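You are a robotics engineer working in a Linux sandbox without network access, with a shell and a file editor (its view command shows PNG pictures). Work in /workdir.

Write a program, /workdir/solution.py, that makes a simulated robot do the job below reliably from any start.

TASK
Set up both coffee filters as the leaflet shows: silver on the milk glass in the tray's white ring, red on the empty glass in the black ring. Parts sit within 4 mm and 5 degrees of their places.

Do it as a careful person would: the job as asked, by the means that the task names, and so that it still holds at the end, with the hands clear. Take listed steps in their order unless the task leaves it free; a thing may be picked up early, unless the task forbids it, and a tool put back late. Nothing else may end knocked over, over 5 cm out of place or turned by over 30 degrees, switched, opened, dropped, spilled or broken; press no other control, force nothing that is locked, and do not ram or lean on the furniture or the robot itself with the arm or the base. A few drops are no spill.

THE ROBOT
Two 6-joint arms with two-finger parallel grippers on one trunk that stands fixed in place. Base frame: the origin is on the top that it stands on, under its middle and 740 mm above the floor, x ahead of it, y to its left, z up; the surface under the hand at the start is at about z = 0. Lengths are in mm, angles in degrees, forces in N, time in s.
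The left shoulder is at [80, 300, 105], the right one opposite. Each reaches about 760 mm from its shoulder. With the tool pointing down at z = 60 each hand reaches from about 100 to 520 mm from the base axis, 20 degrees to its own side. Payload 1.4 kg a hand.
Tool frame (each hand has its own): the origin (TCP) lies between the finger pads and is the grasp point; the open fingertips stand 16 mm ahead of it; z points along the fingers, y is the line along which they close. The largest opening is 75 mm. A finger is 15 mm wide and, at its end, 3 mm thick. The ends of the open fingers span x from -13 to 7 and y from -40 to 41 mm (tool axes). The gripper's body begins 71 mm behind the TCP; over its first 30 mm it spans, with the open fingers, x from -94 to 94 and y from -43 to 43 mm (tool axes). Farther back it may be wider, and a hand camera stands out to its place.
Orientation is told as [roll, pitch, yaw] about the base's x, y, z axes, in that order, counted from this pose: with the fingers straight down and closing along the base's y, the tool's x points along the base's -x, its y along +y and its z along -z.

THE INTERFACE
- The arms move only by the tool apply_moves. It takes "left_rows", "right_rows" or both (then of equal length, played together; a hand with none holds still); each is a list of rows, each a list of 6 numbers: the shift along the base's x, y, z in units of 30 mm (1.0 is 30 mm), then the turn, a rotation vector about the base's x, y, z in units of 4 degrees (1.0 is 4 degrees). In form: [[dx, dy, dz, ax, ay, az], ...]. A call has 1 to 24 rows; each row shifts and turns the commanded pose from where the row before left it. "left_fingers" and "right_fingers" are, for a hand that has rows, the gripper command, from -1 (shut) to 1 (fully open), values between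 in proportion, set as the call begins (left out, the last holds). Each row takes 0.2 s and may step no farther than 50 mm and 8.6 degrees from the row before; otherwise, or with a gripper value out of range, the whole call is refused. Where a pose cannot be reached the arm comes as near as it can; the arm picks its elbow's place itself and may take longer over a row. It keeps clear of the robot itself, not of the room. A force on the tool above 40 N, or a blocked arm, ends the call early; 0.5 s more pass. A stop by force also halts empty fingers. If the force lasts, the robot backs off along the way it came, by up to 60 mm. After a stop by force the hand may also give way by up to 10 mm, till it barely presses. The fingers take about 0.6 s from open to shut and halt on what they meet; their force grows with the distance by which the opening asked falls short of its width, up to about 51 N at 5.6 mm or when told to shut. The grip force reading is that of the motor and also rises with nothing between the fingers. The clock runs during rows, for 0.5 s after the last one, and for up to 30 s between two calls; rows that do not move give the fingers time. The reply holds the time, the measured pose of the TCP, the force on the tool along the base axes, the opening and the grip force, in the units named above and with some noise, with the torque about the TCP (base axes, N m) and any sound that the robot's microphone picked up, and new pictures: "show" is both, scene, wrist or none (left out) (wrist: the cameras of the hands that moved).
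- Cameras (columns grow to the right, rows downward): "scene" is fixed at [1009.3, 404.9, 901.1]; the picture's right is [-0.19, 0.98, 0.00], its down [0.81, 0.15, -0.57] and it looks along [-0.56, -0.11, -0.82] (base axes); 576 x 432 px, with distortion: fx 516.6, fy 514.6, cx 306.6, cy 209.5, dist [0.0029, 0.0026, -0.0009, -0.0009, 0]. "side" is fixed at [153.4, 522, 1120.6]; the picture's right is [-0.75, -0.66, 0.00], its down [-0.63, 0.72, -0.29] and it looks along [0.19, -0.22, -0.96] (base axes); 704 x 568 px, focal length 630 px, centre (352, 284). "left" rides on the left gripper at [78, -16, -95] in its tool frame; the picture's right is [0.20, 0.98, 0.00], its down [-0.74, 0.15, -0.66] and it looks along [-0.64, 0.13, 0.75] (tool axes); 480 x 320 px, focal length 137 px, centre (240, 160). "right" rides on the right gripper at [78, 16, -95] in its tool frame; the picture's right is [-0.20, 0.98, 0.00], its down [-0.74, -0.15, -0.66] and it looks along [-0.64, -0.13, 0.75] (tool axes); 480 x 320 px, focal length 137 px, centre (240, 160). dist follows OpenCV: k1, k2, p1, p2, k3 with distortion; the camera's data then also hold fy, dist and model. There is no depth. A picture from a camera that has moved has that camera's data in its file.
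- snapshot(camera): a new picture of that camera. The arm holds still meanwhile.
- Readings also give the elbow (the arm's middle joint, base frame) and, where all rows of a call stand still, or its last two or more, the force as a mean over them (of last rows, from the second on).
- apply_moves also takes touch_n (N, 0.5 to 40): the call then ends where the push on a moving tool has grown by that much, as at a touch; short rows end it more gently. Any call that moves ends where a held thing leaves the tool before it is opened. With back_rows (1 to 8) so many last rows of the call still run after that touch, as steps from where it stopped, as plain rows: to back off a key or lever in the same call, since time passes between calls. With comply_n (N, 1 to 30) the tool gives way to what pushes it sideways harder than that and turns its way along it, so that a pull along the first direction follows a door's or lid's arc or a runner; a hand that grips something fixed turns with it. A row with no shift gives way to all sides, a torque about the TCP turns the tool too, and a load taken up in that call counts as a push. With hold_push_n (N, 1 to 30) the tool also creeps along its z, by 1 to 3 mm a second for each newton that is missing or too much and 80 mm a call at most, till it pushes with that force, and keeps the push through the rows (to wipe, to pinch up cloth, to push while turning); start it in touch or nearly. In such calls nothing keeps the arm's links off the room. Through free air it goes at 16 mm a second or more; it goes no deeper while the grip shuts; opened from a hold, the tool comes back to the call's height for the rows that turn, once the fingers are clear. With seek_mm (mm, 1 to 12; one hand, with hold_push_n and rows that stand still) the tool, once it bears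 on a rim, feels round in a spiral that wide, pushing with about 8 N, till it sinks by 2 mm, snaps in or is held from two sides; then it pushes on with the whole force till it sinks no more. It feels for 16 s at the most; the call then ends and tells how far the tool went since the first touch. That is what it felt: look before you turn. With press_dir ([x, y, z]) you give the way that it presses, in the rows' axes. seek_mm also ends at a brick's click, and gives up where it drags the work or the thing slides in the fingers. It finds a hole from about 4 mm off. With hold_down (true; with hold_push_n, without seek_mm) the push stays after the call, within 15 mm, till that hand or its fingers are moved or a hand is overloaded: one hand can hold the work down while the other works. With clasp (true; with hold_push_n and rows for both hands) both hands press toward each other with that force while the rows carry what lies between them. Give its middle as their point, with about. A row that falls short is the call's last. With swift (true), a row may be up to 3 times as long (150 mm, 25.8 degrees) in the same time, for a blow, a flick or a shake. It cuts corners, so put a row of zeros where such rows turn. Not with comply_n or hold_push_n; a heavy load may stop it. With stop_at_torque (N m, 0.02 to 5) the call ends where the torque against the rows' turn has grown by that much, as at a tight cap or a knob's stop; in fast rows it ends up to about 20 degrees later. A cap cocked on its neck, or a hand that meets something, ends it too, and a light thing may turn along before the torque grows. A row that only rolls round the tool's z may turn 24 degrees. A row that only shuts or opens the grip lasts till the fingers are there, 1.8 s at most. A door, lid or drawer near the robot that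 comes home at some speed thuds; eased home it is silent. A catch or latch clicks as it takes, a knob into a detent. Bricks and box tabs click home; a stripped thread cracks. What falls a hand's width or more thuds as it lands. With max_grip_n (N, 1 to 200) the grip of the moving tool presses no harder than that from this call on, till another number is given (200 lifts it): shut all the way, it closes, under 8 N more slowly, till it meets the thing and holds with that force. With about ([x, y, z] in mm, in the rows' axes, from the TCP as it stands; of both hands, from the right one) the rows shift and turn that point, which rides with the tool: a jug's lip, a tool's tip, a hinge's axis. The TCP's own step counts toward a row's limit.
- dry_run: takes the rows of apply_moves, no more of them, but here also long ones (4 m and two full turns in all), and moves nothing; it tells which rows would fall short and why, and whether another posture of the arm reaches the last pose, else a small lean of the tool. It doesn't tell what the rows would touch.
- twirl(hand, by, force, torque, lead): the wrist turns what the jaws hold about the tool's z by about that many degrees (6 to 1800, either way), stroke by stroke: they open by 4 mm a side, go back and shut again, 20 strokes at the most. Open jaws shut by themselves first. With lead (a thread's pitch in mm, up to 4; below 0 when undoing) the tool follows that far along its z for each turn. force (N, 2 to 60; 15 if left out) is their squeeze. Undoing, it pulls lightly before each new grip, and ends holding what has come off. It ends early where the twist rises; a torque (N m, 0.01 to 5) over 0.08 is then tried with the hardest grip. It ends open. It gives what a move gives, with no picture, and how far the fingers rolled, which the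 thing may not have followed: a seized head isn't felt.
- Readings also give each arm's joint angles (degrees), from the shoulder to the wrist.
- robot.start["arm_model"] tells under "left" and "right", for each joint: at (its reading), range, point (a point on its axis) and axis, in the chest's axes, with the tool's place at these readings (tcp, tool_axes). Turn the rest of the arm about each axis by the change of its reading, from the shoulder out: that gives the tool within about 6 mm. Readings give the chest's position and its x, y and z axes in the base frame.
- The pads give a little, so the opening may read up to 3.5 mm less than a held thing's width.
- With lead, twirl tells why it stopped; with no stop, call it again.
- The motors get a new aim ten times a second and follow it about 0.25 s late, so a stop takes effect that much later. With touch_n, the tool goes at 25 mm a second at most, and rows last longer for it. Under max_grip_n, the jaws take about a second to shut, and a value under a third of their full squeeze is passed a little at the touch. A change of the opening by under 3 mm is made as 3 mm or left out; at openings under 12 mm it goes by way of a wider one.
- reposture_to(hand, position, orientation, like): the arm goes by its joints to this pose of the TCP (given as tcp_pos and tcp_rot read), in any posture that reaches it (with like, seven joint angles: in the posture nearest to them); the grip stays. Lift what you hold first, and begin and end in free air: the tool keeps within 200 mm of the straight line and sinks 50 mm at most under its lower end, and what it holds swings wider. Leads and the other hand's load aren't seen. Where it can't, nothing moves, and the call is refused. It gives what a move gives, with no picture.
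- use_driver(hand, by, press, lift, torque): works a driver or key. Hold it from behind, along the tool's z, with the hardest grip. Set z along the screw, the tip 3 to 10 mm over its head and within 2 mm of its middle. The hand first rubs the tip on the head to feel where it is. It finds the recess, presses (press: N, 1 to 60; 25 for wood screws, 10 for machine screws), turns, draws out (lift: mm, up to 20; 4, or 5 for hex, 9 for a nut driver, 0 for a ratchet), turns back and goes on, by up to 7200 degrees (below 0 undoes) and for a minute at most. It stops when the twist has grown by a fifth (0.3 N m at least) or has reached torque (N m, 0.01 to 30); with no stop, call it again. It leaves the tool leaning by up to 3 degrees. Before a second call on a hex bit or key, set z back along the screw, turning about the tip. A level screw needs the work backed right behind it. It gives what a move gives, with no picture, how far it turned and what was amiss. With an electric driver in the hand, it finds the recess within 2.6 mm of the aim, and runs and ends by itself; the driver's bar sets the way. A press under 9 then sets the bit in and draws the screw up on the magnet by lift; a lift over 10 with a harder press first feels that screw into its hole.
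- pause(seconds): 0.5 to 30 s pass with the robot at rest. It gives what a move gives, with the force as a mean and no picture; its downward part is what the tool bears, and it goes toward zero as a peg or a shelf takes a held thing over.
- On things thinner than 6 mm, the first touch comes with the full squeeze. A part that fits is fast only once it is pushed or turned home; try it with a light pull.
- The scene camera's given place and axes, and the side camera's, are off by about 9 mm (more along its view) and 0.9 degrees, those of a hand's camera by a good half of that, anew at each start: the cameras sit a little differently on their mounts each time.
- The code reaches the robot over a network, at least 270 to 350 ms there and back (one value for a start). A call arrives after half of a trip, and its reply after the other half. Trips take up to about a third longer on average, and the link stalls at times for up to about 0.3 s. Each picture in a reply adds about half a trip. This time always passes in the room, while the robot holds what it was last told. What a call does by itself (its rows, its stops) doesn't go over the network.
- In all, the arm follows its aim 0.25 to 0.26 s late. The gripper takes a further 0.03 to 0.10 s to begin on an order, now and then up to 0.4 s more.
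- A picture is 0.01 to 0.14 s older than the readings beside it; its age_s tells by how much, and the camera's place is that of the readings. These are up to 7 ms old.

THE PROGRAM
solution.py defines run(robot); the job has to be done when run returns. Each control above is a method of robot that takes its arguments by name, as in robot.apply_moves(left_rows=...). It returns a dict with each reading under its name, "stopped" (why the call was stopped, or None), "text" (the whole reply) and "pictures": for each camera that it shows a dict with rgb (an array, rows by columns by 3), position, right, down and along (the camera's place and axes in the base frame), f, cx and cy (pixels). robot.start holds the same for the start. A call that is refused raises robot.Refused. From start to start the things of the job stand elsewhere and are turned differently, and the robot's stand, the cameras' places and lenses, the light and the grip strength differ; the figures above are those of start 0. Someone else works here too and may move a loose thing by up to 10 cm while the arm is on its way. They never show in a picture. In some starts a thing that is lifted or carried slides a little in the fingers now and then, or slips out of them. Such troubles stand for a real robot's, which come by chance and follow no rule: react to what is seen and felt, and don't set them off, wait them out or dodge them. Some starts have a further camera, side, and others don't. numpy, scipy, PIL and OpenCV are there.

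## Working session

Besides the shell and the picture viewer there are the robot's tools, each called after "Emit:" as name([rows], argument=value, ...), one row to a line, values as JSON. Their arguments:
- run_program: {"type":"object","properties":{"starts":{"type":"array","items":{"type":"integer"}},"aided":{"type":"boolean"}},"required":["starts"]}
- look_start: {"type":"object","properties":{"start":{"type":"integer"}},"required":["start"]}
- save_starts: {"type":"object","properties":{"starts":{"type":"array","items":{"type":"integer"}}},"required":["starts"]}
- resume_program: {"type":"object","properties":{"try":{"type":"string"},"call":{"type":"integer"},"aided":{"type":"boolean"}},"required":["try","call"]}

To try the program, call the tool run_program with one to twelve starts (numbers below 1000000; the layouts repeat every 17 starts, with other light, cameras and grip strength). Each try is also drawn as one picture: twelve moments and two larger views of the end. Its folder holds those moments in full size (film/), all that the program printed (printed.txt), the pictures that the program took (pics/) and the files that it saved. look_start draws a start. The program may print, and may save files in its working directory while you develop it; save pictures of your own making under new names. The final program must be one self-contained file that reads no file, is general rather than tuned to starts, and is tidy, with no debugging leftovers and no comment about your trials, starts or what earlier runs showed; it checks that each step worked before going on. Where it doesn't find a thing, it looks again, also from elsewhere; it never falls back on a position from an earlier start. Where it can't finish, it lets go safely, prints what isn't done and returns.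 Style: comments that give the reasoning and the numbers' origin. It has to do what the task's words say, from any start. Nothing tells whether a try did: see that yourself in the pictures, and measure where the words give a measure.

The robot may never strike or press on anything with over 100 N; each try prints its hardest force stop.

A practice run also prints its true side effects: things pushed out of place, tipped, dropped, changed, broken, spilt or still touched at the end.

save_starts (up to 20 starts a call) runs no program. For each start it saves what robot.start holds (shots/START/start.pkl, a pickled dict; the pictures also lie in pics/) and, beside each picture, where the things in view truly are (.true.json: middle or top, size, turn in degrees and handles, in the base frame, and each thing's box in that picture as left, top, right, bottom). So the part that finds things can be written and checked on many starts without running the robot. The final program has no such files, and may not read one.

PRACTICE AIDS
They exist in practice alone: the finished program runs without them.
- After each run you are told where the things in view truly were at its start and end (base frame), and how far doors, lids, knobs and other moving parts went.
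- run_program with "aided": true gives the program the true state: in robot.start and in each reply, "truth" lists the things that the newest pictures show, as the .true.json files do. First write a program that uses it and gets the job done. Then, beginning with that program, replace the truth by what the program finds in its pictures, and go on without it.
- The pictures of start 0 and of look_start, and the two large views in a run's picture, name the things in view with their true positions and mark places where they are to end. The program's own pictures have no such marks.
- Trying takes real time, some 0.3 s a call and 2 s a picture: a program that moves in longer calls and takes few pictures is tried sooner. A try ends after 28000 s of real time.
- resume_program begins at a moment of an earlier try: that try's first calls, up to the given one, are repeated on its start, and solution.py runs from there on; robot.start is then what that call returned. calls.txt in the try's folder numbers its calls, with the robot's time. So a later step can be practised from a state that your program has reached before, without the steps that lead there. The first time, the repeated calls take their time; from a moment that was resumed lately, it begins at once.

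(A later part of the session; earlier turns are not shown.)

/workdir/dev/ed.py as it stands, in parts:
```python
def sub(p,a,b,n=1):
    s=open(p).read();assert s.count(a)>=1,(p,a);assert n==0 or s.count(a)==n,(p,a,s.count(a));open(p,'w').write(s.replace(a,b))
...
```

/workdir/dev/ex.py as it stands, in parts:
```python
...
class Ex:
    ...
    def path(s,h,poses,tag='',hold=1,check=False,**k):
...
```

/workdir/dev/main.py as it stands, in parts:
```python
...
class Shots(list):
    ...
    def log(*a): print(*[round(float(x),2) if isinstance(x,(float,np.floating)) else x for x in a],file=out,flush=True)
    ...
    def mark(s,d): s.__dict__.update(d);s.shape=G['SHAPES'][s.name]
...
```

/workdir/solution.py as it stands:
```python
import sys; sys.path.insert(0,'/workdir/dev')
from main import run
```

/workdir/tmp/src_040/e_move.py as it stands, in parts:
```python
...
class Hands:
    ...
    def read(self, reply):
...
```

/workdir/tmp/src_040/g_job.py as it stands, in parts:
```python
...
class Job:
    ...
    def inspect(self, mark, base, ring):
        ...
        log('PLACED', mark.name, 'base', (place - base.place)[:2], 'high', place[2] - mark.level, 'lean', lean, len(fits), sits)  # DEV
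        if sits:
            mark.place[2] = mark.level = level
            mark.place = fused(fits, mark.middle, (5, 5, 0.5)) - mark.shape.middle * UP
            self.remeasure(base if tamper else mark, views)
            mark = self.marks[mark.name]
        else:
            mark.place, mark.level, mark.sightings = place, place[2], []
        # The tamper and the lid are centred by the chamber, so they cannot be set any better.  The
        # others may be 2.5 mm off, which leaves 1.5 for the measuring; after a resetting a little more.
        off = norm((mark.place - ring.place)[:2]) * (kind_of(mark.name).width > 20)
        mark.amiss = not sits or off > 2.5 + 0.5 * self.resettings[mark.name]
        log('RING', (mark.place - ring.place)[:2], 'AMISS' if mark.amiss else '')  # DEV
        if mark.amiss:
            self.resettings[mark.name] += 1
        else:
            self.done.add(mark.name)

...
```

```bash
cd /workdir; ls runs/041_start2001; cat dev/main.py | head -120; for d in runs/04[01]_start*; do echo == $d; grep -E "^(RING|PLACED)" $d/out.txt | paste - - | awk '{print}' | cut -c1-150 | grep -vE "tamper|lid"; done
```

```text
all.py
calls.pkl
calls.txt
ck_empty_glass.pkl
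ck_milk_glass.pkl
ck_red_chamber.pkl
ck_red_lid.pkl
ck_red_saucer.pkl
ck_red_tamper.pkl
ck_silver_chamber.pkl
ck_silver_lid.pkl
ck_silver_lid_2.pkl
ck_silver_saucer.pkl
ck_silver_tamper.pkl
film
film.png
moves.pkl
out.txt
pics
printed.txt
shots.pkl
solution.py
views.pkl
"""dev entry: runs src sections with logging, records all calls, saves checkpoints.
resume: write 'RUN tag' into /workdir/tmp/resume (consumed only when robot.start time > 0)"""
import glob,pickle,time,traceback,sys,types,os,copyreg
SRC=''.join(open(f).read() for f in sorted(glob.glob('/workdir/src/[a-z]_*.py')))
class Shots(list):
    def __init__(s,G): s.G=G;s.W=[]
    def append(s,t):
        import cv2,numpy as np
        tag,v,n,place,axis,mask=t;G=s.G
        F=G['frame_about'](axis);P,_=G['SHAPES'][n].outline((v.eye-place)@F,48)
        list.append(s,(tag,n,cv2.imencode('.png',v.rgb)[1],np.packbits(mask>.5),v.pixels(place+P@F.T)))
        s.W.append(dict(eye=v.eye,lens=v.lens,tcp=v.tcp,axes=v.axes,f=v.f,centre=v.centre,width=v.width,table=v.arm.table,place=np.array(place),axis=np.array(axis)))
def load(out,src=SRC,fn='all.py'):
    import numpy as np
    np.set_printoptions(precision=2,suppress=True,linewidth=250,legacy='1.25')
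    def log(*a): print(*[round(float(x),2) if isinstance(x,(float,np.floating)) else x for x in a],file=out,flush=True)
    m=sys.modules['sol']=types.ModuleType('sol');G=m.__dict__
    G.update(log=log,MOVES=[],SHOTS=Shots(G),HOOK=lambda job,tag:job);open(fn,'w').write(src);exec(compile(src,fn,'exec'),G)
    G['View'].__getstate__=lambda s:{k:v for k,v in s.__dict__.items() if k not in('tint','image','edges','open')}
    G['Hands'].__getstate__=lambda s:{k:v for k,v in s.__dict__.items() if k!='robot'}
    G['Mark'].__getstate__=lambda s:{k:v for k,v in s.__dict__.items() if k!='shape'}
    def mark(s,d): s.__dict__.update(d);s.shape=G['SHAPES'][s.name]
    G['Mark'].__setstate__=mark
    return G
def restore(run,tag):
    n,job=pickle.load(open(sorted(glob.glob(f'/workdir/runs/{run}*'))[0]+f'/ck_{tag}.pkl','rb'))
    for a in job.arms:
        if a.held:a.held.view.place(a.held).develop(a.table)
    return job
class Rec:
    def __init__(s,r): s._r=r;s.start=r.start;s.Refused=r.Refused;s.calls=[('start',{},{**r.start,'pictures':{}})];s.before=0
    def __getattr__(s,n):
        def f(**k):
            r=getattr(s._r,n)(**k);s.calls.append((n,k,{**r,'pictures':{c:{a:b for a,b in p.items() if a!='rgb'} for c,p in r.get('pictures',{}).items()}}));return r
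        return f
def dump(G):
    pickle.dump(G['MOVES'],open('moves.pkl','wb'))
    pickle.dump(list(G['SHOTS']),open('shots.pkl','wb'));pickle.dump(G['SHOTS'].W,open('views.pkl','wb'))
def run(robot):
    out=open('out.txt','w');G=load(out);r=Rec(robot);t=time.process_time();wait=[None]
    def hook(job,tag):
        tag=tag.replace(' ','_')
        if tag=='start':
            if robot.start['time_s']>0:
                run,wait[0]=open('/workdir/tmp/resume').read().split()[:2];job=restore(run,wait[0]);job.hands.robot=r
                if os.path.exists('/workdir/tmp/patch.py'):exec(open('/workdir/tmp/patch.py').read(),dict(G,job=job))
            return job
        tag+='_2'*os.path.exists(f'ck_{tag}.pkl')
        pickle.dump((len(r.calls)-1,job),open(f'ck_{tag}.pkl','wb'));G['log']('CK',tag,'call',len(r.calls)-1);return job
    G['HOOK']=hook
    start=int(os.getcwd().split('start')[-1].split('_')[0]) if 'start' in os.getcwd() else -1
    exec(open('/workdir/dev/topple.py').read(),G)
    try: G['trial'](G['Job'](r),start) if start in G['PLAN'] and robot.start['time_s']==0 else G['run'](r)
    except Exception: traceback.print_exc(file=out);print(traceback.format_exc()[-400:] if 'Exception: end' not in traceback.format_exc() else 'end')
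    finally:
        print('cpu',time.process_time()-t,'MB',__import__('resource').getrusage(0).ru_maxrss//1024,file=out,flush=True);pickle.dump(r.calls,open('calls.pkl','wb'));dump(G)
== runs/040_start1021
PLACED milk glass base [ 0.31 -0.39] high -0.0 lean 0.19 4 True	RING [ 0.35 -0.49] 
PLACED empty glass base [ 0.1  -0.84] high -0.37 lean 0.12 4 True	RING [-0.17 -0.59] 
PLACED silver saucer base [-0.21 -0.04] high -0.32 lean 0.19 4 True	RING [ 0.03 -0.13] 
PLACED red saucer base [-0.02  0.56] high -0.22 lean 0.09 4 True	RING [-0.22 -0.03] 
PLACED silver chamber base [-0.1  -0.03] high 0.18 lean 0.18 4 True	RING [-0.03 -0.05] 
PLACED red chamber base [-0.4  -0.57] high 0.52 lean 0.08 4 True	RING [-0.64 -0.74] 
== runs/040_start1022
PLACED milk glass base [-0.92  0.19] high -0.48 lean 0.15 4 True	RING [-0.92  0.2 ] 
PLACED empty glass base [0.24 1.31] high -0.85 lean 0.28 4 True	RING [0.3  1.22] 
PLACED silver saucer base [-0.01 -0.14] high -0.1 lean 0.34 4 True	RING [-0.22  0.15] 
PLACED red saucer base [ 0.22 -0.57] high -0.49 lean 0.34 4 True	RING [0.63 0.75] 
PLACED silver chamber base [-0.28 -0.22] high 0.63 lean 0.44 4 True	RING [-0.57 -0.12] 
PLACED red chamber base [-1.64  0.08] high 0.46 lean 0.18 4 True	RING [-0.89  1.08] 
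== runs/040_start1024
PLACED milk glass base [ 0.34 -0.41] high -0.15 lean 0.27 4 True	RING [ 0.33 -0.39] 
PLACED empty glass base [-0.56  1.31] high -0.11 lean 0.06 4 True	RING [-0.66  1.47] 
PLACED silver saucer base [-0.47  0.53] high 0.29 lean 0.23 4 True	RING [-0.18  0.15] 
PLACED red saucer base [-0.16 -0.5 ] high -0.06 lean 0.15 4 True	RING [-1.09  1.08] 
PLACED silver chamber base [-0.11 -0.25] high -0.05 lean 0.04 4 True	RING [-0.15 -0.25] 
PLACED red chamber base [-0.76 -0.09] high 0.26 lean 0.14 4 True	RING [-1.82  1.11] 
== runs/040_start1026
PLACED milk glass base [ 0.33 -0.19] high 0.06 lean 0.2 3 True	RING [ 0.39 -0.1 ] 
PLACED empty glass base [ 1.48 -0.89] high -1.09 lean 0.93 3 True	RING [ 1.27 -1.02] 
PLACED silver saucer base [0.03 0.26] high -0.29 lean 0.22 4 True	RING [0.53 0.25] 
PLACED red saucer base [-1.05  0.13] high -0.34 lean 0.58 4 True	RING [ 0.39 -0.85] 
PLACED silver chamber base [-0.26 -0.88] high -0.92 lean 0.15 4 True	RING [-0.06 -0.67] 
PLACED red chamber base [0.4  0.01] high -0.49 lean 0.31 4 True	RING [ 0.31 -0.75] 
== runs/041_start2000
PLACED milk glass base [0.62 0.45] high 0.09 lean 0.04 4 True	RING [0.6  0.45] 
PLACED empty glass base [-0.61  1.26] high 0.15 lean 0.26 4 True	RING [-0.79  1.16] 
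PLACED silver saucer base [-0.35  0.13] high -0.24 lean 0.16 4 True	RING [0.21 0.55] 
PLACED red saucer base [-0.16 -0.07] high 0.33 lean 0.54 4 True	RING [-0.97  1.07] 
PLACED silver chamber base [-0.98 -0.64] high 0.29 lean 0.13 4 True	RING [-0.93 -0.52] 
PLACED red chamber base [ 0.7 -0.9] high 0.54 lean 0.11 4 True	RING [-0.23  0.18] 
== runs/041_start2001
PLACED milk glass base [-1.87 -0.36] high 0.36 lean 0.44 4 True	RING [-1.68 -0.32] 
PLACED empty glass base [0.43 0.7 ] high -0.43 lean 0.4 4 True	RING [0.28 0.51] 
PLACED silver saucer base [ 0.22 -0.01] high -0.28 lean 0.39 4 True	RING [-1.24 -0.38] 
PLACED red saucer base [-0.22 -0.19] high 0.02 lean 0.43 4 True	RING [0.05 0.62] 
PLACED silver chamber base [-1.5  -0.26] high 0.43 lean 0.77 4 True	RING [-2.27 -0.59] 
PLACED red chamber base [ 0.87 -0.5 ] high 0.56 lean 0.59 4 True	RING [1.1  0.31] 
== runs/041_start2002
PLACED milk glass base [-0.03 -0.22] high 0.67 lean 0.17 4 True	RING [ 0.07 -0.16] 
PLACED empty glass base [0.86 0.5 ] high 0.01 lean 0.42 4 True	RING [1.14 0.88] 
PLACED silver saucer base [ 0.36 -0.62] high -0.27 lean 0.38 3 True	RING [ 0.78 -0.57] 
PLACED red saucer base [-0.9  -0.15] high -0.07 lean 0.15 4 True	RING [0.36 0.63] 
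PLACED silver chamber base [-1.33  1.08] high -0.71 lean 0.58 3 True	RING [-0.54  1.02] 
PLACED red chamber base [-1.17 -0.8 ] high 1.0 lean 0.34 4 True	RING [-0.62 -0.21] 
== runs/041_start2003
PLACED milk glass base [-0.85  0.11] high -0.3 lean 0.31 3 True	RING [-0.82  0.02] 
PLACED empty glass base [-0.16  0.05] high -0.48 lean 0.25 4 True	RING [-0.2   0.16] 
PLACED silver saucer base [-0.58  0.2 ] high 0.56 lean 0.44 4 True	RING [-1.39  0.3 ] 
PLACED red saucer base [-0.83  0.4 ] high -0.3 lean 0.33 4 True	RING [-1.14  0.57] 
PLACED silver chamber base [-0.48 -0.06] high 0.99 lean 0.24 4 True	RING [-1.71  0.04] 
PLACED red chamber base [0.77 0.78] high -0.01 lean 0.39 4 True	RING [-0.3  1.2] 
== runs/041_start2004
PLACED milk glass base [ 0.31 -0.17] high 0.19 lean 0.16 4 True	RING [ 0.26 -0.18] 
PLACED empty glass base [-0.43 -1.21] high -0.99 lean 0.29 4 True	RING [-0.62 -1.12] 
PLACED silver saucer base [-0.1  -0.31] high 0.2 lean 0.11 4 True	RING [ 0.35 -0.56] 
PLACED red saucer base [-0.37 -0.17] high -0.51 lean 0.27 4 True	RING [-1.04 -1.31] 
PLACED silver chamber base [-0.73  0.79] high 0.01 lean 0.25 4 True	RING [-0.14  0.31] 
PLACED red chamber base [-0.18  1.14] high -0.0 lean 0.21 4 True	RING [-1.21 -0.16] 
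== runs/041_start2005
PLACED milk glass base [-0.62  0.13] high 0.06 lean 0.27 4 True	RING [-0.64  0.15] 
PLACED empty glass base [ 0.19 -0.88] high 0.33 lean 0.24 4 True	RING [ 0.21 -1.37] 
PLACED silver saucer base [ 0.63 -0.27] high -0.49 lean 0.26 4 True	RING [ 0.25 -0.19] 
PLACED red saucer base [-1.39  0.34] high -0.32 lean 0.25 4 True	RING [-1.1 -1. ] 
PLACED silver chamber base [-0.77  0.47] high 0.37 lean 0.12 4 True	RING [-0.8   0.44] 
PLACED red chamber base [ 0.37 -0.66] high 0.49 lean 0.22 3 True	RING [-0.43 -1.88] 
```

```bash
cd /workdir; sed -n 90,150p src/b_see.py; cat src/f_plan.py
```

```text
                   [(2.9, 2, 2.9, 25), (5.9, 25, 5.9, 38)],
                   [(paint, 15, 2, 140), (wall, 0, 32, 0), ('table', 31, 0, 120)])
    lid = Shape([(0, 0), (22, 0), (22, 7), (28.4, 7), (28.4, 8.3), (6.9, 13), (6.9, 31), (0, 31)],
                [(28.4, 7.5, NEAR), (28.4, 8.3, FAR), (5.9, 13, NEAR), (5.9, 31, FAR)], [(6.9, 13, 6.9, 31)],
                [(paint, 21, 10, 120), ('black', 0, 25, 0), ('table', 38, 0, 110)])
    return {f'{colour} {kind}': shape for kind, shape in
            (('saucer', saucer), ('chamber', chamber), ('tamper', tamper), ('lid', lid))}


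PARTS = {'milk glass': glass('milk'), 'empty glass': glass('clear'),
         **filter_parts('silver', 'pale', 'steel'), **filter_parts('red', 'red', 'red')}
RINGS = {'white ring': ring('white'), 'black ring': ring('black')}
SHAPES = {**PARTS, **RINGS}
TRAY_FLOOR = 9.0                        # above the table

# Colours are told from that of the table top, which takes out each camera's cast and gain:
# ranges of log(red / green), log(blue / green) and log(green), less the table's.
COLOURS = {'table': [(-9, 0.15), (-0.15, 9), (-9, 9)], 'red': [(0.9, 9), (-9, 9), (-9, 9)],
           'pale': [(0.27, 0.65), (-0.18, 9), (-0.4, 9)], 'steel': [(0.15, 0.75), (-0.3, 9), (-9, 9)],
           'dark': [(0.28, 9), (-9, 9), (-9, -0.3)], 'black': [(0.2, 0.85), (-0.22, 9), (-9, -0.4)],
           'white': [(0.25, 0.6), (-0.15, 9), (0, 9)], 'wood': [(0.5, 1.0), (-9, -0.16), (-9, 9)],
           'milk': [(0.27, 0.6), (-0.25, -0.08), (0, 9)], 'band': [(-9, 0.35), (-9, -0.1), (-9, -0.1)],
           'clear': [(0.12, 0.5), (-0.09, 9), (-0.3, 0.3)], 'paper': [(0.35, 0.65), (-0.16, 9), (0.05, 9)]}


def likeness(tint, colour):
    """1 within the colour's ranges, fading out beyond them over about the pictures' grain."""
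    low, high = np.float32(COLOURS[colour]).T
    beyond = np.maximum(np.maximum(low - tint, tint - high), 0) / np.float32([0.08, 0.05, 0.15])
    return np.exp(-0.5 * (beyond ** 2).sum(-1))


@lru_cache(None)
def template(name, elevation, sunk):
    """Outline and spots as seen from 250 mm along +x, so many degrees above the table.  Colours
    are needed only to tell the parts apart while they stand on the table (sunk is None)."""
    shape = SHAPES[name]
    eye = turn(1, -elevation) @ [250, 0, 0] + shape.middle * UP
    spots = [(colour, circle(r, z, np.linspace(-spread, spread, 6 if r else 1)))
             for colour, r, z, spread in (shape.spots if sunk is None else [])]
    return *shape.outline(eye, 24, sunk), spots


def finger_corners(width):
    """Corners of both fingers in tool axes: wedges, straight on the camera's side."""
    corners = np.array([[7, 0, 16], [-5, 0, 16], [7, 3, 16], [-5, 3, 16], [7, 6, -2], [-41, 0, -20],
                        [-80, 0, -45], [-98, 0, -55], [-98, 20, -55], [7, 26, -42], [7, 26, -66], [7, 0, -66]])
    return [(corners + [0, width / 2, 0]) * [1, sign, 1] for sign in (1, -1)]


def skin(held):
    """Points on the outside of a held part, in tool axes."""
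    points = np.vstack([circle(r, z, np.arange(0, 360, 22.5)) for r, z in SHAPES[held.name].section if r > 20])
    return held.place + points @ frame_about(held.axis).T


def box_corners(x, y, z):
    return np.array([[a, b, c] for a in x for b in y for c in z], float)


def sample(image, pixels, how=cv2.INTER_LINEAR):


# ---------------------------------------------------------------------------------------
# Planning the grips.  The hand comes from above with the fingers closing level; as the parts
# are round, it may take a part from one side and set it down from another.
# ---------------------------------------------------------------------------------------
@dataclass
class Kind:
    pads: tuple          # the point between the pads, in tool axes, that comes to lie ...
    height: float        # ... at this height of the part,
    width: float         # where it is this wide
    opening: float       # of the fingers as they come down round it
    seat: str            # what takes it,
    level: float         # how far above the seat's underside it rests,
    depth: float         # and how far below the seat's rim
    play: float = 0      # how far off the seat's middle it may well be aimed
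    cant: float = 0      # its tilt as it goes in
    short: float = 0     # how far above its place its middle is when it is let go


# In the leaflet's order.  The tall parts sit well inside the fingers; a saucer's collar is only 9 mm
# high, so the very tips take it.  The tamper's disc has just 1.1 mm of play, but canted it is
# narrower and its low edge leads it in; let go with that edge 4 mm above the coffee, it drops flat.
KINDS = {'glass': Kind((-4, 0, -7), 70, 56, 75, 'ring', 0, 10),
         'saucer': Kind((2, 0, 14), 14.2, 59, 75, 'glass', 75, 7, play=0.4),
         'chamber': Kind((-4, 0, -6), 44, 50, 72, 'saucer', 8.7, 9.3, play=1.0),
         'tamper': Kind((1, 0, 10), 34, 12, 36, 'chamber', 16.4, 32, cant=26, short=14),
         'lid': Kind((1, 0, 10), 25, 14, 36, 'chamber', 45.7, 6.5, play=0.5)}
FILTERS = [{'ring': f'{ring} ring', 'glass': f'{filling} glass',
            **{part: f'{colour} {part}' for part in ('saucer', 'chamber', 'tamper', 'lid')}}
           for ring, filling, colour in (('white', 'milk', 'silver'), ('black', 'empty', 'red'))]
ORDER = [parts[role] for role in KINDS for parts in FILTERS]
SWINGS = np.arange(-110, 111, 10.0)      # headings of the hand, from straight away from its foot
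FAR_OUT = 600                            # from a foot; farther out only a nearly level hand gets down
DRAWN_TO = 660                           # ... and up to here it needs no roll to get down to a knob
STEEP = 43                               # with more tilt the camera sees a seat too flat to aim by
# A toppled part is gripped so that the hand has one of these tilts once the part is upright.  Below
# 0 the camera rides on top, and the wrist's range ends at -65.
RIGHTING_TILTS = [*range(-65, -45, 5), *range(50, 91, 5)]


def kind_of(name):
    return KINDS[name.split()[1]]


def filter_of(name):
    return next(parts for parts in FILTERS if name in parts.values())


def seat_of(name):
    return filter_of(name)[kind_of(name).seat]


def grips(arm, mark):
    """The tilts, rolls and points between the pads with which an arm might take a part.  One near
    the end of the reach is taken by the fingertips of a nearly level hand.  For a knob, which is
    low, that hand may have to be rolled to keep its camera off the table."""
    part, out = kind_of(mark.name), norm(mark.place - foot(arm.side))
    if mark.lying:
        return [(tilt, 0, (0, 0, 0)) for tilt in RIGHTING_TILTS]
    ways = [(tilt, 0, part.pads) for tilt in range(5, 56, 5)]
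    if out > FAR_OUT:
        tips = max(part.pads[0], 0), 0, max(part.pads[2], 11)
        rolls = range(12, 57, 4) if part.width < 20 and out > DRAWN_TO + 20 else ()
        ways += [(tilt, roll, tips) for tilt in np.arange(45, 78, 2.5) for roll in (0, *rolls)]
    return ways


def gripped(name, axes, pads, roll):
    """How an upright part lies in the hand that takes it with these tool axes.  Every 12 degrees
    of roll raise the upper pad by about 1 mm, and that pad has to stay under the knob's top."""
    axis, pads = axes.T @ UP, np.array(pads, float)
    height = SHAPES[name].height - 2.5 - roll / 12 if roll else kind_of(name).height
    return SimpleNamespace(name=name, axis=axis, pads=pads, height=height, place=pads - height * axis)


def headed(arm, place, axes, axis):
    """These tool axes, which would have a part upright, swung to each of the headings round its
    true axis.  With a part that lies, the middle heading is straight down."""
    frame = frame_about(axis)
    ahead = (place - foot(arm.side) if axis[2] > 0.5 else -UP) @ frame
    return frame @ turn(2, bearing(ahead) + SWINGS - bearing(-axes[:, 0] + axes[:, 2])) @ axes


def bare_spots(views, radius):
    """Places within the arms' reach where most pictures show bare table at this radius all round."""
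    spots = box_corners(np.arange(100, 701, 25), np.arange(-750, 751, 25), [0])
    around = spots[:, None] + circle(radius, 0, np.arange(0, 360, 45))
    table, seen = np.zeros((2, *around.shape[:2]))
    for view in views:
        pixels = view.pixels(around)
        shown = sample(view.open, pixels) * (norm(around - view.eye) < 600)
        table, seen = table + shown * likeness(sample(view.tint, pixels), 'table'), seen + shown
    return spots[(table > 0.5 * np.maximum(seen, 1)).all(1)]


class Planner:
    def __init__(self, arms, room):
        self.arms, self.room = arms, room
        self.bare = {}               # for each part, the places where the table has room for it
        self.failures = []           # arms and readings at which a grip or an entry has failed

    def best(self, arm, name, axes, held, place, depth, ignore, axis=UP, pull=None):
        """The best heading at which the hand has the part at this place, or None.  A part comes
        straight down into a seat of that depth; on the table the hand comes in aslant.  With a
        pull, there must also be room to draw the part that far."""
        axes = headed(arm, place, axes, axis)
        tcp = place - apply(axes, held.place)
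        away = (depth + 25) * UP + 0 * tcp if depth else 55 * unit(UP - axes[..., 2])
        if depth and not name.endswith('glass'):     # from straight above, it would hide its seat
            away = away + 26 * unit((axes[..., 2] - axes[..., 0]) * [1, 1, 0])
        shifts = [0 * away, away / 2, away]
        if pull is not None:
            shifts += [pull * [share, share, 1] + 0 * away for share in (0.33, 0.67, 1)] + [pull + away]
        q = arm.joints_for(tcp + shifts, axes)
        usable = np.flatnonzero(in_range(q).all(0))
        if not len(usable):
            return None
        q, part = q[:, usable], kind_of(name)
        opening = min(part.opening, part.width + 12) if depth else part.opening
        gaps = np.minimum(self.room.clearance(arm, q, opening, None, ignore)[0].min(0),
                          self.room.clearance(arm, q[1:], part.width, held, ignore)[0].min(0))
        # The arms are true to about 3 mm, so a gap must be wider than that, and the wider the better.
        costs = np.where(gaps > 3, 40 / np.maximum(gaps, 3), np.inf) + (SWINGS[usable] / 50) ** 2
        # A nearly straight arm lands up to 20 mm off; a folded one, or a bent wrist, steers poorly.
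        elbow, wrist = q[0, :, 2], np.abs(q[0, :, 4] - 90)
        costs += (np.maximum([(48 - elbow) / 4, (elbow - 135) / 12, (wrist - 40) / 12], 0) ** 2).sum(0)
        for failed_arm, failed in self.failures:           # a second try comes from another side
            costs += 4 * (failed_arm is arm) * (np.abs(q[0] - failed).max(1) < 12)
        i = np.argmin(costs)
        if np.isfinite(costs[i]):
            return SimpleNamespace(arm=arm, axes=axes[usable[i]], at=q[0, i], hover=q[2, i], cost=costs[i], gap=gaps[i])
        return None

    def picks(self, mark, ignore=()):
        """The ways to take a part, best first.  A tilt of 10 degrees is best: it shows the part
        well and lets the hand reach a seat."""
        found = []
        for arm in self.arms:
            out = (mark.place - foot(arm.side)) * [1, 1, 0]
            for tilt, roll, pads in grips(arm, mark):
                axes = attitude(0, tilt, roll * arm.side)
                held = gripped(mark.name, axes, pads, roll)
                pull = DRAWN_TO * unit(out) - out + 8 * UP if roll else None
                pick = self.best(arm, mark.name, axes, held, mark.place, 0, [mark.name, *ignore], mark.axis, pull)
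                if pick:
                    pick.mark, pick.held, pick.pull = mark, held, pull
                    pick.tilt, pick.roll = tilt, roll  # DEV
                    pick.cost += abs(tilt - 10) / 8 + roll / 4 + (pads != kind_of(mark.name).pads)
                    found.append(pick)
        return sorted(found, key=lambda pick: pick.cost)

    def pick(self, mark, seat, stack):
        """What to take next, and how: the wanted part, if possible so that it can go straight on to
        its seat, unless another one has to be moved first."""
        loose = [other for other in self.room.marks.values() if other.name in PARTS and not other.seat]
        glasses = [other.name for other in loose if other.name.endswith('glass')]
        # An arm stretched far out lies too low to pass over the filters, so such parts are fetched
        # early, as soon as no glass hampers that.  So is one that has toppled, before it rolls away.
        for other in loose:
            if other.lying or min(norm(other.place - foot(arm.side)) for arm in self.arms) > FAR_OUT + 20:
                for pick in self.picks(other)[:1]:
                    if other.lying or (pick.gap > 5 and pick.cost < self.picks(other, glasses)[0].cost + 3):
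                        return pick
        picks = self.picks(mark, stack if mark.seat else ())
        for pick in picks:
            put = self.seat(pick.arm, pick.axes, pick.held, seat, stack)
            pick.cost += put.cost if put else 100        # it would have to be set down and taken anew
        if picks:
            return min(picks, key=lambda pick: pick.cost)
        for other in sorted(loose, key=lambda other: norm(other.place - mark.place))[:4]:
            if self.picks(mark, [other.name]):
                for pick in self.picks(other):
                    return pick
        raise Setback(f'no arm can take the {mark.name}')

    def seat(self, arm, axes, held, place, stack):
        """The best way to set a part, which is upright with these tool axes, in its seat, or None."""
        part = kind_of(held.name)
        axes = axes @ turn(1, -part.cant)
        if -axes[2, 2] < np.cos(np.radians(STEEP)):
            return None
        return self.best(arm, held.name, axes, held, place + part.short * UP, part.depth, stack)

    def stage(self, arm, axes, server):
        """Where to set down what the arm holds, so that the server can take it well: 330 mm
        ahead of its foot, or up to 480 for a level hand, with room all round.  With no server
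        the part goes back to where it was taken, or as near to there as it can."""
        spots, home = self.bare[arm.held.name], arm.held.home
        spots = spots[self.room.distance(spots) > home.shape.radius + 30]
        if server:
            out, ideal = spots - foot(server.side), np.interp(-axes[2, 2], (0.3, 0.85), (480, 330))
            rank = (np.abs(norm(out) - ideal) + 3 * np.maximum(np.abs(bearing(out) + 15 * server.side) - 45, 0)
                    - 1.5 * np.minimum(self.room.distance(spots), 110))
        else:
            spots = spots if home.seat else np.vstack([spots, home.place * [1, 1, 0]])
            rank = 3 * norm(spots - home.place)
        # If the camera would touch the table first, the part must land on its edge and rock upright.
        options = []
        for cant in (0, 5, 10, 15, 20):
            for i in np.argsort(rank):
                spot = spots[i] + home.shape.radius * np.radians(cant) * UP
                if options and rank[i] / 30 + cant > min(options)[0]:
                    break
                put = self.best(arm, arm.held.name, axes @ turn(1, cant), arm.held, spot, 0, ())
                if put and self.room.distance(arm.camera(put.at)[0]) > 35:
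                    options.append((rank[i] / 30 + cant + put.cost, len(options), put, spot))
        if options:
            return min(options)[2:]
        raise Setback(f'there is no room to set the {arm.held.name} down')

    def vantages(self, arm, points, count, view, chance):
        """Poses from which the camera sees most of the points, from different sides.  Nothing is
        gained by coming closer than 140 mm or looking down more steeply than 45 degrees.  The
        view tells which part of the picture the hand takes up."""
        centre, size = points.mean(0), 600
        tcp = centre + chance.uniform([-1, -1, 0], 1, (size, 3)) * [260, 260, 180] * chance.uniform(0.2, 1, (size, 1))
        tcp[:, 2] = np.maximum(tcp[:, 2] + 35, 120)
        heading = bearing(tcp - foot(arm.side)) + chance.uniform(-75, 75, size)
        q = arm.joints_for(tcp, attitude(heading, chance.uniform(0, 50, size)))
        q = q[in_range(q) & (q[:, 2] > 42)]
        q = q[self.room.clearance(arm, q, arm.width)[0] > 20] if len(q) else q
        if not len(q):
            return []
        eyes, lenses = arm.camera(q)
        rays = points - eyes[:, None]
        seen = rays @ np.swapaxes(lenses, 1, 2)
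        shown = sample(view.open, seen[..., :2] / np.maximum(seen[..., 2:], 1) * view.f + view.centre)
        steep = np.clip(-unit(rays)[..., 2], 0, 0.7)
        merits, poses = shown.mean(1) * (shown * steep / np.maximum(norm(rays), 140)).mean(1), []
        while len(poses) < count and merits.max() > 0:
            poses.append(q[np.argmax(merits)])
            sides = unit((centre - eyes) * [1, 1, 0])
            merits = merits * np.minimum(1 - sides @ sides[np.argmax(merits)], 0.6)
        return poses
```

```bash
cd /workdir; grep -l AMISS runs/*/out.txt; grep -B1 AMISS runs/0[2-4]*/out.txt | cut -c1-170 | head -30; cat dev/topple.py | head -60; cat dev/stub.sh dev/o.sh
```

```text
runs/013_start4/out.txt
"""dev test of the recovery: lays parts on their sides on purpose, forgets them, and lets the job stand them up.
PLAN[start] = list of (part, grip tilt, change of tilt, radius, swing)"""
PLAN=eval(open('/workdir/tmp/topple_plan.txt').read())
def lay(job,name,T0,dT,r,swing):
    mark=job.marks[name]
    for _ in range(4):
        mark=job.marks[name];picks=job.planner.picks(mark)
        pick=min(picks,key=lambda p:abs(p.tilt-T0)+p.cost+20*(p.arm is not job.nearest_arm(mark.place)));job.take(pick)
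        if pick.arm.held:break
    arm=pick.arm;held=arm.held
    spots=job.planner.bare[name];out=spots-foot(arm.side)
    rank=np.abs(norm(out)-r)-2*np.minimum(job.room.distance(spots),130)
    for spot in spots[np.argsort(rank)]:
        axes=attitude(bearing(spot-foot(arm.side))+swing*arm.side,pick.tilt+dT)
        tcp=spot-axes@held.place;tcp[2]-=(tcp+skin(held)@axes.T)[:,2].min()-5
        q=arm.joints_for(tcp+np.outer([0,60],UP),axes)
        if in_range(q).all() and job.room.clearance(arm,q,75,held)[0].min()>8:break
    else: raise Setback('no spot to lay')
    log('LAY',name,pick.tilt,spot,'r',norm(spot-foot(arm.side)),'mouth',axes@held.axis)
    job.travel(arm,q[1]);job.hands.glide(arm,q[0],free=False);arm.held=None
    job.hands.rest(arm,75);job.hands.glide(arm,q[1]);job.hands.rest(arm,SHUT)
    job.retired.append(Mark(name,spot,0))
def trial(job,start):
    job.survey();HOOK(job,'surveyed')
    for name,*how in PLAN[start]:
        try: lay(job,name,*how)
        except Setback as s:
            log('LAYFAIL',s);job.recover()
            for a in job.arms:
                if a.held:job.set_on_table(a,None)
            continue
        HOOK(job,f'laid {name} {int(job.hands.time)}')
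        for _ in range(9):
            job.attempt=None
            try: job.work_on(name)
            except Setback as s: log('SETBACK',s);job.recover()
            m=job.marks.get(name)
            if m and not m.lying and m.sightings:break
        else:
            log('NOT STOOD',name);return
        log('STOOD',name,m.place,len(m.sightings))
#!/bin/bash
printf "import sys; sys.path.insert(0,'/workdir/dev')\nfrom main import run\n" > /workdir/solution.py
#!/bin/bash
# dev/o.sh RUN [from-pattern [to-pattern]] : log without motion lines
f=$(ls -d /workdir/runs/$1 /workdir/runs/$1* 2>/dev/null|head -1)/out.txt
if [ -n "$2" ]; then sed -n "/$2/,/${3:-zzzz}/p" $f; else cat $f; fi | grep -v "^   [a-z]" | sed -E 's/array//g; s/([0-9]\.[0-9][0-9])[0-9]+/\1/g' | tr -s ' ' | cut -c1-200
```

```bash
cd /workdir; cat src/d_room.py; cat src/c_map.py
```

```text
# ---------------------------------------------------------------------------------------
# The room: what the arms must stay clear of.
# ---------------------------------------------------------------------------------------
SHUT = 8.0          # opening of an idle hand: narrow, but the fingers do not press on each other


def leaflet_points(across, up):
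    """Points in the plane of the A3 leaflet (420 x 297), which leans back over a 193 mm foot."""
    return np.array([[-96 + 0.452 * u, a, 0.892 * u] for a in across for u in up])


def find_leaflet(views):
    """Middle (x, y) and the direction of its back, and the merit of that: white paper within its
    outline, none outside, and edges along it.  It stands ahead of the robot and faces it."""
    inside = leaflet_points(np.linspace(-200, 200, 7), (8, 70, 140))
    outside = np.vstack([leaflet_points((-228, 228), (10, 45, 80, 115, 150)),
                         box_corners([-114], np.linspace(-200, 200, 7), [0])])
    foot_edge = leaflet_points(np.linspace(-200, 200, 11), [0])
    side_edges = leaflet_points((-210, 210), range(10, 290, 30))
    border = np.vstack([foot_edge, side_edges])
    along = np.array([[0, 1, 0]] * len(foot_edge) + [[0.452, 0, 0.892]] * len(side_edges))
    papers = [cv2.GaussianBlur(likeness(view.tint, 'paper'), (0, 0), 1.5) for view in views]

    def merit(poses, with_edges):
        facing, middles = np.swapaxes(turn(2, poses[:, 2]), 1, 2), (poses * [1, 1, 0])[:, None]
        sums, counts = np.zeros((2, 3, len(poses)))
        for view, paper in zip(views, papers):
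            for i, points in enumerate((inside, outside)):
                pixels = view.pixels(middles + points @ facing)
                seen = sample(view.open, pixels)
                sums[i] += (seen * sample(paper, pixels)).sum(1)
                counts[i] += seen.sum(1)
            if with_edges:
                agreement, share = view.agreement(*view.across(middles + border @ facing, along @ facing))
                sums[2] += agreement * share * len(border)
                counts[2] += share * len(border)
        return [1, -1, 1] @ (sums / (counts + 20))

    poses = box_corners(np.arange(350, 900, 20), np.arange(-500, 501, 20), np.arange(-66, 67, 6))
    best = poses[np.argmax(merit(poses, False))]
    for step in (8, 4, 2):
        poses = best + box_corners(*[np.arange(-4, 5) * step] * 3) * [1, 1, 0.25]
        merits = merit(poses, True)
        best = poses[np.argmax(merits)]
    return best, merits.max()


def find_wall(views, leaflet):
    """Normal and distance of the table's far edge, where the wall rises.  The leaflet stands
    with its back to it, so the edge lies behind the leaflet and runs about the same way."""
    lines = box_corners(leaflet[2] + np.arange(-24, 25), np.arange(60, 400, 5), [0])
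    frames = np.swapaxes(turn(2, lines[:, 0]), 1, 2)
    middles = leaflet * [1, 1, 0] + frames[:, 0] * lines[:, 1:2]
    contrast = np.zeros(len(lines))
    for view in views:
        table = likeness(view.tint, 'table')
        near, far = (view.pixels(middles[:, None] + box_corners([x], np.arange(-900, 901, 40), [0]) @ frames)
                     for x in (-15, 15))
        seen = sample(view.open, near) * sample(view.open, far)
        contrast += (seen * (sample(table, near) - sample(table, far))).sum(1)
    best = np.argmax(contrast)
    return frames[best, 0], middles[best] @ frames[best, 0]


@lru_cache(None)
def hand_balls(side, width):
    """Balls (x, y, z, radius) in tool axes that fill the fingers, the body and the camera."""
    finger = np.array([[4, 1.5, 13, 3], [-3, 1.5, 13, 3], [1, 2, 4, 6], [-2, 4, -8, 9], [-4, 9, -25, 13],
                       [-5, 13, -48, 15], [-20, 4, -7, 6], [-32, 7, -22, 10], [-55, 9, -38, 12], [-85, 9, -56, 14]])
    finger = finger + [0, width / 2, 0, 0]
    body = [[x, y, -74, 19] for x in (-80, -44, -10) for y in (-27, 0, 27)] + [[-44, 0, z, 32] for z in (-105, -135)]
    camera = [[81, -17 * side, -98, 16], [50, -11 * side, -102, 8], [20, -6 * side, -105, 8]]
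    return np.vstack([finger, finger * [1, -1, 1, 1], body, camera])


def arm_balls(arm, q, width, held=None):
    """Middles and radii of balls that fill the arm, and what it holds, at any array of readings.
    Balls of 45 mm radius take in the links with their motors."""
    tcp, axes, points, directions = forward(arm.side, arm.true_joints(q))
    balls = hand_balls(arm.side, round(width))
    if held:
        balls = np.vstack([balls, np.insert(skin(held), 3, 1.0, axis=1)])
    _, shoulder, elbow, wrist, knuckle, _ = np.moveaxis(points, -2, 0)
    links = [knuckle, knuckle + 50 * arm.side * directions[..., 4, :], (shoulder + elbow) / 2]
    links += [elbow + (wrist - elbow) * part for part in np.linspace(0, 1, 5)]
    middles = np.concatenate([tcp[..., None, :] + balls[:, :3] @ np.swapaxes(axes, -1, -2), np.stack(links, -2)], -2)
    return arm.stand(middles), np.r_[balls[:, 3], [45.0] * len(links)]


def to_cylinder(points, centre, radius, top):
    """Distance to an upright cylinder; below 0 inside it."""
    out, up = np.hypot(points[..., 0] - centre[0], points[..., 1] - centre[1]) - radius, points[..., 2] - top
    return np.hypot(np.maximum(out, 0), np.maximum(up, 0)) + np.minimum(np.maximum(out, up), 0)


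class Room:
    def __init__(self):
        self.marks, self.leaflet, self.wall = {}, None, None
        self.parking = {}                    # where each arm waits while the other one works

    def distance(self, points, ignore=()):
        """From points to the nearest thing that stands on the table or behind it."""
        # The head's post stands on the origin and leans back; each arm's foot has two flat plates and
        # bears the shoulder.  The sizes include the distance that the robot keeps from itself.
        lean = points + np.maximum(points[..., 2:] - 60, 0) * [0.33, 0, 0]
        gaps = [to_cylinder(points, (0, 0), 52, 90), to_cylinder(lean, (0, 0), 32, 900)]
        for side in SIDE.values():
            gaps += [to_cylinder(points, foot(side), 62, 128), to_cylinder(points, foot(side), 35, 180)]
            gaps += [to_cylinder(points, foot(side) + [0, y, 0], 48, 5) for y in (-65, 65)]
        for name, mark in self.marks.items():
            if name not in ignore and name in PARTS:
                radius, height = mark.shape.radius, mark.shape.height
                size = (np.hypot(radius, height / 2), 2 * radius) if mark.lying else (radius, mark.place[2] + height)
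                gaps.append(to_cylinder(points, mark.place + mark.axis * height / 2, *size))
        if 'tray' not in ignore and all(name in self.marks for name in RINGS):
            # The tray is 260 x 140 x 20 mm, with its rings on its long axis.
            white, black = (self.marks[name].place * [1, 1, 0] for name in RINGS)
            beyond = np.abs((points - (white + black) / 2) @ turn(2, bearing(black - white))) - [130, 70, 20]
            gaps.append(norm(np.maximum(beyond, 0)) + np.minimum(beyond.max(-1), 0))
        if self.leaflet is not None:
            # A wedge, 265 mm high; its place and that of the wall are good to 5 and 15 mm.
            x, y, z = np.moveaxis((points - self.leaflet * [1, 1, 0]) @ turn(2, self.leaflet[2]), -1, 0)
            beyond = np.stack([0.452 * z - 0.892 * (x + 96), np.abs(y) - 210, np.maximum(x - 96, z - 265)], -1)
            gaps.append(norm(np.maximum(beyond, 0)) + np.minimum(beyond.max(-1), 0) - 5)
        if self.wall is not None:
            # A shelf stands out from the wall above the height of the wrist.
            gaps.append(self.wall[1] - 15 - points @ self.wall[0] - np.clip(points[..., 2] - 370, 0, 70))
        return np.min(gaps, axis=0)

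    def clearance(self, arm, q, width, held=None, ignore=()):
        """The least gap round the arm at each of these readings, and its lowest point."""
        middles, radii = arm_balls(arm, q, width, held)
        lowest = (middles[..., 2] - radii).min(-1)
        # The upper arm rises from its own foot, so that ball is left out here.
        gaps = np.delete(self.distance(middles, ignore) - radii, -6, -1).min(-1)
        other = next(other for other in self.parking if other is not arm)
        # Of the waiting arm the large balls and two in each finger will do, with 15 mm to spare.
        for middle, radius in zip(*arm_balls(other, self.parking[other], SHUT)):
            if (radius > 14 or radius == 6) and norm(middles - middle).min() < 150:
                gaps = np.minimum(gaps, (norm(middles - middle) - radii).min(-1) - radius - 15)
        # The table's height is known best of all, so a small gap to it counts for more.
        return np.minimum(gaps, 3 * lowest + 6), lowest

    def route(self, arm, goal, chance):
        """Joint readings to pass on the way to goal, or None: the cheapest path through random
        poses.  Gaps under 35 mm, flight under 100 mm (a glass is 82 high) and tilting the load
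        cost extra.  Legs are tested, every 15 mm, only when a path needs them."""
        ends = np.array([arm.q, goal])
        tcp, axes = arm.tool(ends)
        out = tcp - foot(arm.side)
        azimuths, count = bearing(out), 240
        # Turning the tool about the vertical alone keeps what it holds upright.
        which = chance.integers(2, size=count)
        azimuth = chance.uniform(azimuths.min() - 20, azimuths.max() + 20, count)
        turned = turn(2, azimuth - azimuths[which] + chance.normal(0, 20, count)) @ axes[which]
        if not arm.held:
            turned[::3] = attitude(azimuth[::3], 25)
        radius, height = chance.uniform([170, 130], [max(400, *norm(out[:, :2])), 280], (count, 2)).T
        spots = foot(arm.side) + apply(turn(2, azimuth), np.c_[radius, 0 * radius, height])
        rises = box_corners([0, -0.06], [0], [30, 60, 100, 140])
        above = tcp[:, None] + out[:, None] * [1, 1, 0] * rises[:, :1] + rises * UP
        vias = np.vstack([arm.joints_for(spots, turned), arm.joints_for(above, axes[:, None]).reshape(-1, 6)])
        vias = vias[in_range(vias)]
        nodes = np.vstack([ends, vias[self.clearance(arm, vias, arm.width, arm.held)[0] > 12]])
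        # No leg may have under 8 mm of room, unless the way begins or ends in a tighter spot.
        least = min(8, self.clearance(arm, ends, arm.width, arm.held)[0].min() - 3)
        lengths = norm((nodes[:, None] - nodes) * [6, 6, 5, 3, 2, 1.5]) + 1          # about mm at the tool
        costs, tested = lengths + 60, np.zeros(lengths.shape, bool)                  # 60 for each halt
        for _ in range(400):
            before, path = dijkstra(costs, indices=0, return_predecessors=True)[1], [1]
            while path[0] > 0:
                path.insert(0, before[path[0]])
            legs = [leg for leg in zip(path, path[1:]) if not tested[leg]]
            if path[0] < 0 or not legs:
                return nodes[path[1:]] if path[0] == 0 else None
            for a, b in legs:
                q = np.linspace(nodes[a], nodes[b], int(lengths[a, b] / 15) + 3)
                gaps, lowest = self.clearance(arm, q, arm.width, arm.held)
                extra = (np.maximum(35 - gaps, 0) / 8) ** 2 + np.maximum(100 - lowest, 0) / 40
                if arm.held:
                    upright = (arm.tool(q)[1] @ arm.held.axis)[:, 2]
                    extra += 200 * np.maximum(upright[[0, -1]].min() - upright, 0)
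                costs[a, b] = costs[a, b] + lengths[a, b] * extra.mean() if gaps.min() > least else np.inf
                tested[a, b] = True
        return None


# ---------------------------------------------------------------------------------------
# The map: where the things are, fitted together with the arms' errors.
# ---------------------------------------------------------------------------------------
class Mark:
    """A thing at rest in one place.  Each sighting of it also calibrates the arm that saw it."""

    def __init__(self, name, place, level, seat=None, sunk=None, axis=UP):
        self.name, self.shape, self.place = name, SHAPES[name], np.array(place, float)
        self.level, self.seat, self.sunk = level, seat, sunk     # how high it rests, in what, and how deep
        self.axis, self.lying, self.sightings = axis, axis[2] < 0.5, []
        self.checked = self.amiss = False        # measured from several sides; found to sit badly

    def add(self, fit):
        view = fit.view
        seen = view.lens @ (fit.middle - view.eye)
        # Beyond the edge noise: 0.3 px across, the arm's 0.3 mm, and 2.5 % in a depth told by size.
        spread = (view.lens @ fit.spread @ view.lens.T + np.outer(seen, seen) * 0.025 ** 2
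                  + np.eye(3) * (0.3 ** 2 + (0.3 * norm(seen) / view.f) ** 2))
        self.sightings.append((view.arm, view.q, view.slack, seen, np.linalg.inv(np.linalg.cholesky(spread))))

    @property
    def middle(self):
        return self.place + self.shape.middle * self.axis


def fused(fits, middle, spreads):
    """The best estimate of a part's middle from close fits and from where it is expected, give or
    take these spreads along x, y and z.  Close up, size tells the depth to about 1.2 %."""
    information, pull = np.diag(np.power(spreads, -2.0)), np.zeros(3)
    for fit in fits:
        sight = fit.middle - fit.view.eye
        depth = 0.05 if fit.name.endswith('tamper') else 0.012       # its bevel may pass for its edge
        weight = np.linalg.inv(fit.spread + np.outer(sight, sight) * depth ** 2 + 0.15 ** 2 * np.eye(3))
        information, pull = information + weight, pull + weight @ (fit.middle - middle)
    return middle + np.linalg.solve(information, pull)


def adjust(arms, marks, tolerances=(2.5, 2.5)):
    """Least squares over the arms' errors and the marks' places; sightings that miss by more
    than the tolerance (in their own spreads) count less and less."""
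    marks, size = [mark for mark in marks if mark.sightings], len(USUAL)
    first = size * len(arms)
    for tolerance in tolerances:
        information = np.diag(np.r_[np.tile(SPREAD ** -2.0, len(arms)), np.tile([1e-6, 1e-6, 0.5 ** -2], len(marks))])
        pull = -information @ np.concatenate([arm.errors - USUAL for arm in arms]
                                             + [(mark.place[2] - mark.level) * UP for mark in marks])
        for a, arm in enumerate(arms):
            rows = [(m, mark.middle, *sighting[1:])
                    for m, mark in enumerate(marks) for sighting in mark.sightings if sighting[0] is arm]
            if not rows:
                continue
            index, middles, q, slack, seen, scale = (np.array(column) for column in zip(*rows))
            trials = arm.errors + np.vstack([np.zeros(size), 1e-3 * np.eye(size)])
            eyes, lenses = arm.camera(q, slack, trials[:, None])
            misses = apply(scale, apply(lenses, middles - eyes) - seen)
            slopes = np.zeros((len(rows), 3, len(pull)))
            slopes[:, :, a * size:(a + 1) * size] = np.moveaxis(misses[1:] - misses[0], 0, -1) / 1e-3
            for row, m in enumerate(index):
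                slopes[row, :, first + 3 * m:first + 3 * m + 3] = scale[row] @ lenses[0, row]
            weights = np.repeat(1 / (1 + (norm(misses[0]) / tolerance) ** 2), 3)
            slopes = slopes.reshape(-1, len(pull))
            information += slopes.T @ (slopes * weights[:, None])
            pull -= slopes.T @ (weights * misses[0].ravel())
        step = np.linalg.solve(information, pull)
        for a, arm in enumerate(arms):
            arm.errors = arm.errors + step[a * size:(a + 1) * size]
        for mark, move in zip(marks, step[first:].reshape(-1, 3)):
            mark.place = mark.place + move


def level_of(name):
    return TRAY_FLOOR if name in RINGS else 0.0


def first_calibration(arms, views):
    """Each thing is there only once, so its surest guesses in different pictures belong together,
    although arms that are degrees off put them up to 100 mm apart.  The tolerance is then drawn
    in step by step, which sheds the wrong guesses."""
    marks = []
    for name in SHAPES:
        sure = [(view, place, score) for view in views for place, score, share in view.guessed(name)[:1]
                if score > 0.55 and share > 0.7]
        if sure:
            centre = max((place for _, place, _ in sure),
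                         key=lambda c: sum(score ** 3 for _, place, score in sure if norm(place - c) < 60))
            marks.append(Mark(name, centre, level_of(name)))
            for view, place, _ in sure:
                if norm(place - centre) < 100:
                    marks[-1].add(view.fit(name, place, lean=4, shift=30, reaches=(3, 2, 1.5, 1)))
    adjust(arms, marks, (60, 30, 15, 8, 4, 2.5, 2.5))


def evidence(views, name, place):
    """The three best pictures' say on a guess: a stain or a mirror image fits from one side only."""
    middle = (place + SHAPES[name].middle * UP)[None]
    found = [view.best_near(name, place, 2 + norm(place - view.eye) / 70) for view in views
             if norm(place - view.eye) < 800 and view.shows(middle)[0]]
    found = sorted(((score * min(1, share + 0.2), place) for place, score, share in found), key=lambda f: -f[0])[:3]
    weights = [weight * score for weight, (score, _) in zip((0.45, 0.33, 0.22), found)]
    if sum(weights) == 0:
        return 0, place
    return sum(weights), np.average([place for _, place in found], axis=0, weights=weights)


def has_room(name, place, marks):
    """Two things cannot stand in one place; 8 mm allow for the errors of both marks."""
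    return all(norm((place - mark.middle)[:2]) > SHAPES[name].radius + mark.shape.radius - 8 for mark in marks)


def identify(views, names, taken=()):
    """Marks for those of the named things that the pictures show, surest first, one to a place.
    Even a glass, the faintest of them, scores over 0.5, so 0.4 leaves a margin."""
    options, marks = [], {}
    for name in names:
        tried = []
        guesses = [guess for view in views for guess in view.guessed(name)]
        for place, score, _ in sorted(guesses, key=lambda guess: -guess[1] * guess[2]):
            if len(tried) < 8 and all(norm(place - other) > 15 for other in tried):
                tried.append(place)
                options.append((name, *evidence(views, name, place)))
    for name, score, place in sorted(options, key=lambda option: -option[1]):
        if name not in marks and score > 0.4 and has_room(name, place, [*marks.values(), *taken]):
            marks[name] = Mark(name, place, level_of(name))
            marks[name].score = score  # DEV
    return marks


def on_its_side(name, spot, heading):
    """The mark of a part that lies on its mantle over this spot, with its mouth toward heading."""
    low, _, high, length = SHAPES[name].walls[0]
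    axis = turn(2, heading) @ unit(np.array([length, 0, high - low]))
    return Mark(name, (spot - axis * length / 2) * [1, 1, 0] + low * UP, low, None, 0, axis)


def find_lying(views, name, spots):
    """The mark of a part that has toppled and lies over one of these spots, or None.  The three
    best pictures must agree on it.  The second, finer round also tries it end for end."""
    spots, headings = spots[sum(view.busy(spots + 25 * UP) for view in views) >= 3], np.arange(0, 360, 6)
    for _ in range(2):
        if not len(spots):
            return None
        merits = []
        for heading in headings:
            mark = on_its_side(name, np.zeros(3), heading)
            scores, shares = np.stack([view.scores(name, spots + mark.place, 0, mark.axis) for view in views], 1)
            merits.append(np.sort(scores * np.minimum(shares + 0.2, 1), axis=0)[-3:].mean(0))
        i, j = np.unravel_index(np.argmax(merits), np.shape(merits))
        mark = on_its_side(name, spots[j], headings[i])
        log('LYING', name, len(spots), spots[j], headings[i], merits[i][j], np.max(np.array(merits)[np.cos(np.radians(headings - headings[i])) < 0]))  # DEV
        spots = spots[j] + box_corners(*[np.arange(-8, 9)] * 2, [0])
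        headings = headings[i] + np.r_[-9:10:1.5, 171:190:1.5]
    return mark if merits[i][j] > 0.37 else None     # about midway between a glass (0.5) and clutter (0.25)


def measure(view, mark, reach=2.0, share=0.6, least=0.4):
    """The fit of a thing if that share of it shows within reach of its mark with at least this
    score, else None.  The mark may be off by another degree (1 / 70) as seen from the camera.
    Beyond 520 mm the edges blur together; within 240 mm the outline alone counts, as a glint on
    the metal may hide its colour."""
    distance = norm(mark.place - view.eye)
    sunk = 0 if mark.sunk is None and distance < 240 else mark.sunk
    if distance > 520 or view.scores(mark.name, mark.place[None], sunk, mark.axis)[1] < share - 0.1:
        return None
    place, score, shown = view.best_near(mark.name, mark.place, reach + distance / 70, sunk, mark.axis)
    if score < least or shown < share:
        log('  no', mark.name, 'score', score, 'shown', shown, 'dist', distance) if share < 0.6 else 0  # DEV
        return None
    fit = view.fit(mark.name, place, mark.axis, mark.sunk)
    return fit if fit.quality > least + 0.05 else None
```

```bash
cd /workdir; cat dev/ed.py; cat >> dev/topple.py <<'EOF'
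FORCE=eval(open('/workdir/tmp/force.txt').read())
_inspect=Job.inspect
def forced_inspect(self,mark,base,ring):
    _inspect(self,mark,base,ring)
    name=mark.name
    if name.split()[1] in FORCE and name in self.done and not self.resettings[name]:
        self.done.discard(name);self.marks[name].amiss=True;self.resettings[name]+=1;log('FORCED',name)
Job.inspect=forced_inspect
EOF
echo "['glass','saucer','chamber','lid']" > tmp/force.txt
python3 - <<'EOF'
import sys; sys.path.insert(0,'/workdir/dev')
from ed import *
sub(G,"""        # The tamper and the lid are centred by the chamber, so they cannot be set any better.  The
        # others may be 2.5 mm off, which leaves 1.5 for the measuring; after a resetting a little more.
""","""        # The tamper and the lid are centred by the chamber, so they cannot be set any better.  The
        # others may be 2 mm off, which leaves 1 each for the tamper's play and for the measuring;
        # after a resetting a little more.
""")
sub(G,"off > 2.5 + 0.5 * self.resettings","off > 2 + 0.5 * self.resettings")
EOF
grep -n "off > 2" src/g_job.py; cat solution.py
```

```text
def sub(p,a,b,n=1):
    s=open(p).read();assert s.count(a)>=1,(p,a);assert n==0 or s.count(a)==n,(p,a,s.count(a));open(p,'w').write(s.replace(a,b))
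def between(p,a,b,new):
    s=open(p).read();i=s.index(a);j=s.index(b,i);open(p,'w').write(s[:i]+new+s[j:])
A,B,C,D,E,F,G=(f'/workdir/src/{n}.py' for n in('a_kin','b_see','c_map','d_room','e_move','f_plan','g_job'))
493:        mark.amiss = not sits or off > 2 + 0.5 * self.resettings[mark.name]
import sys; sys.path.insert(0,'/workdir/dev')
from main import run
```

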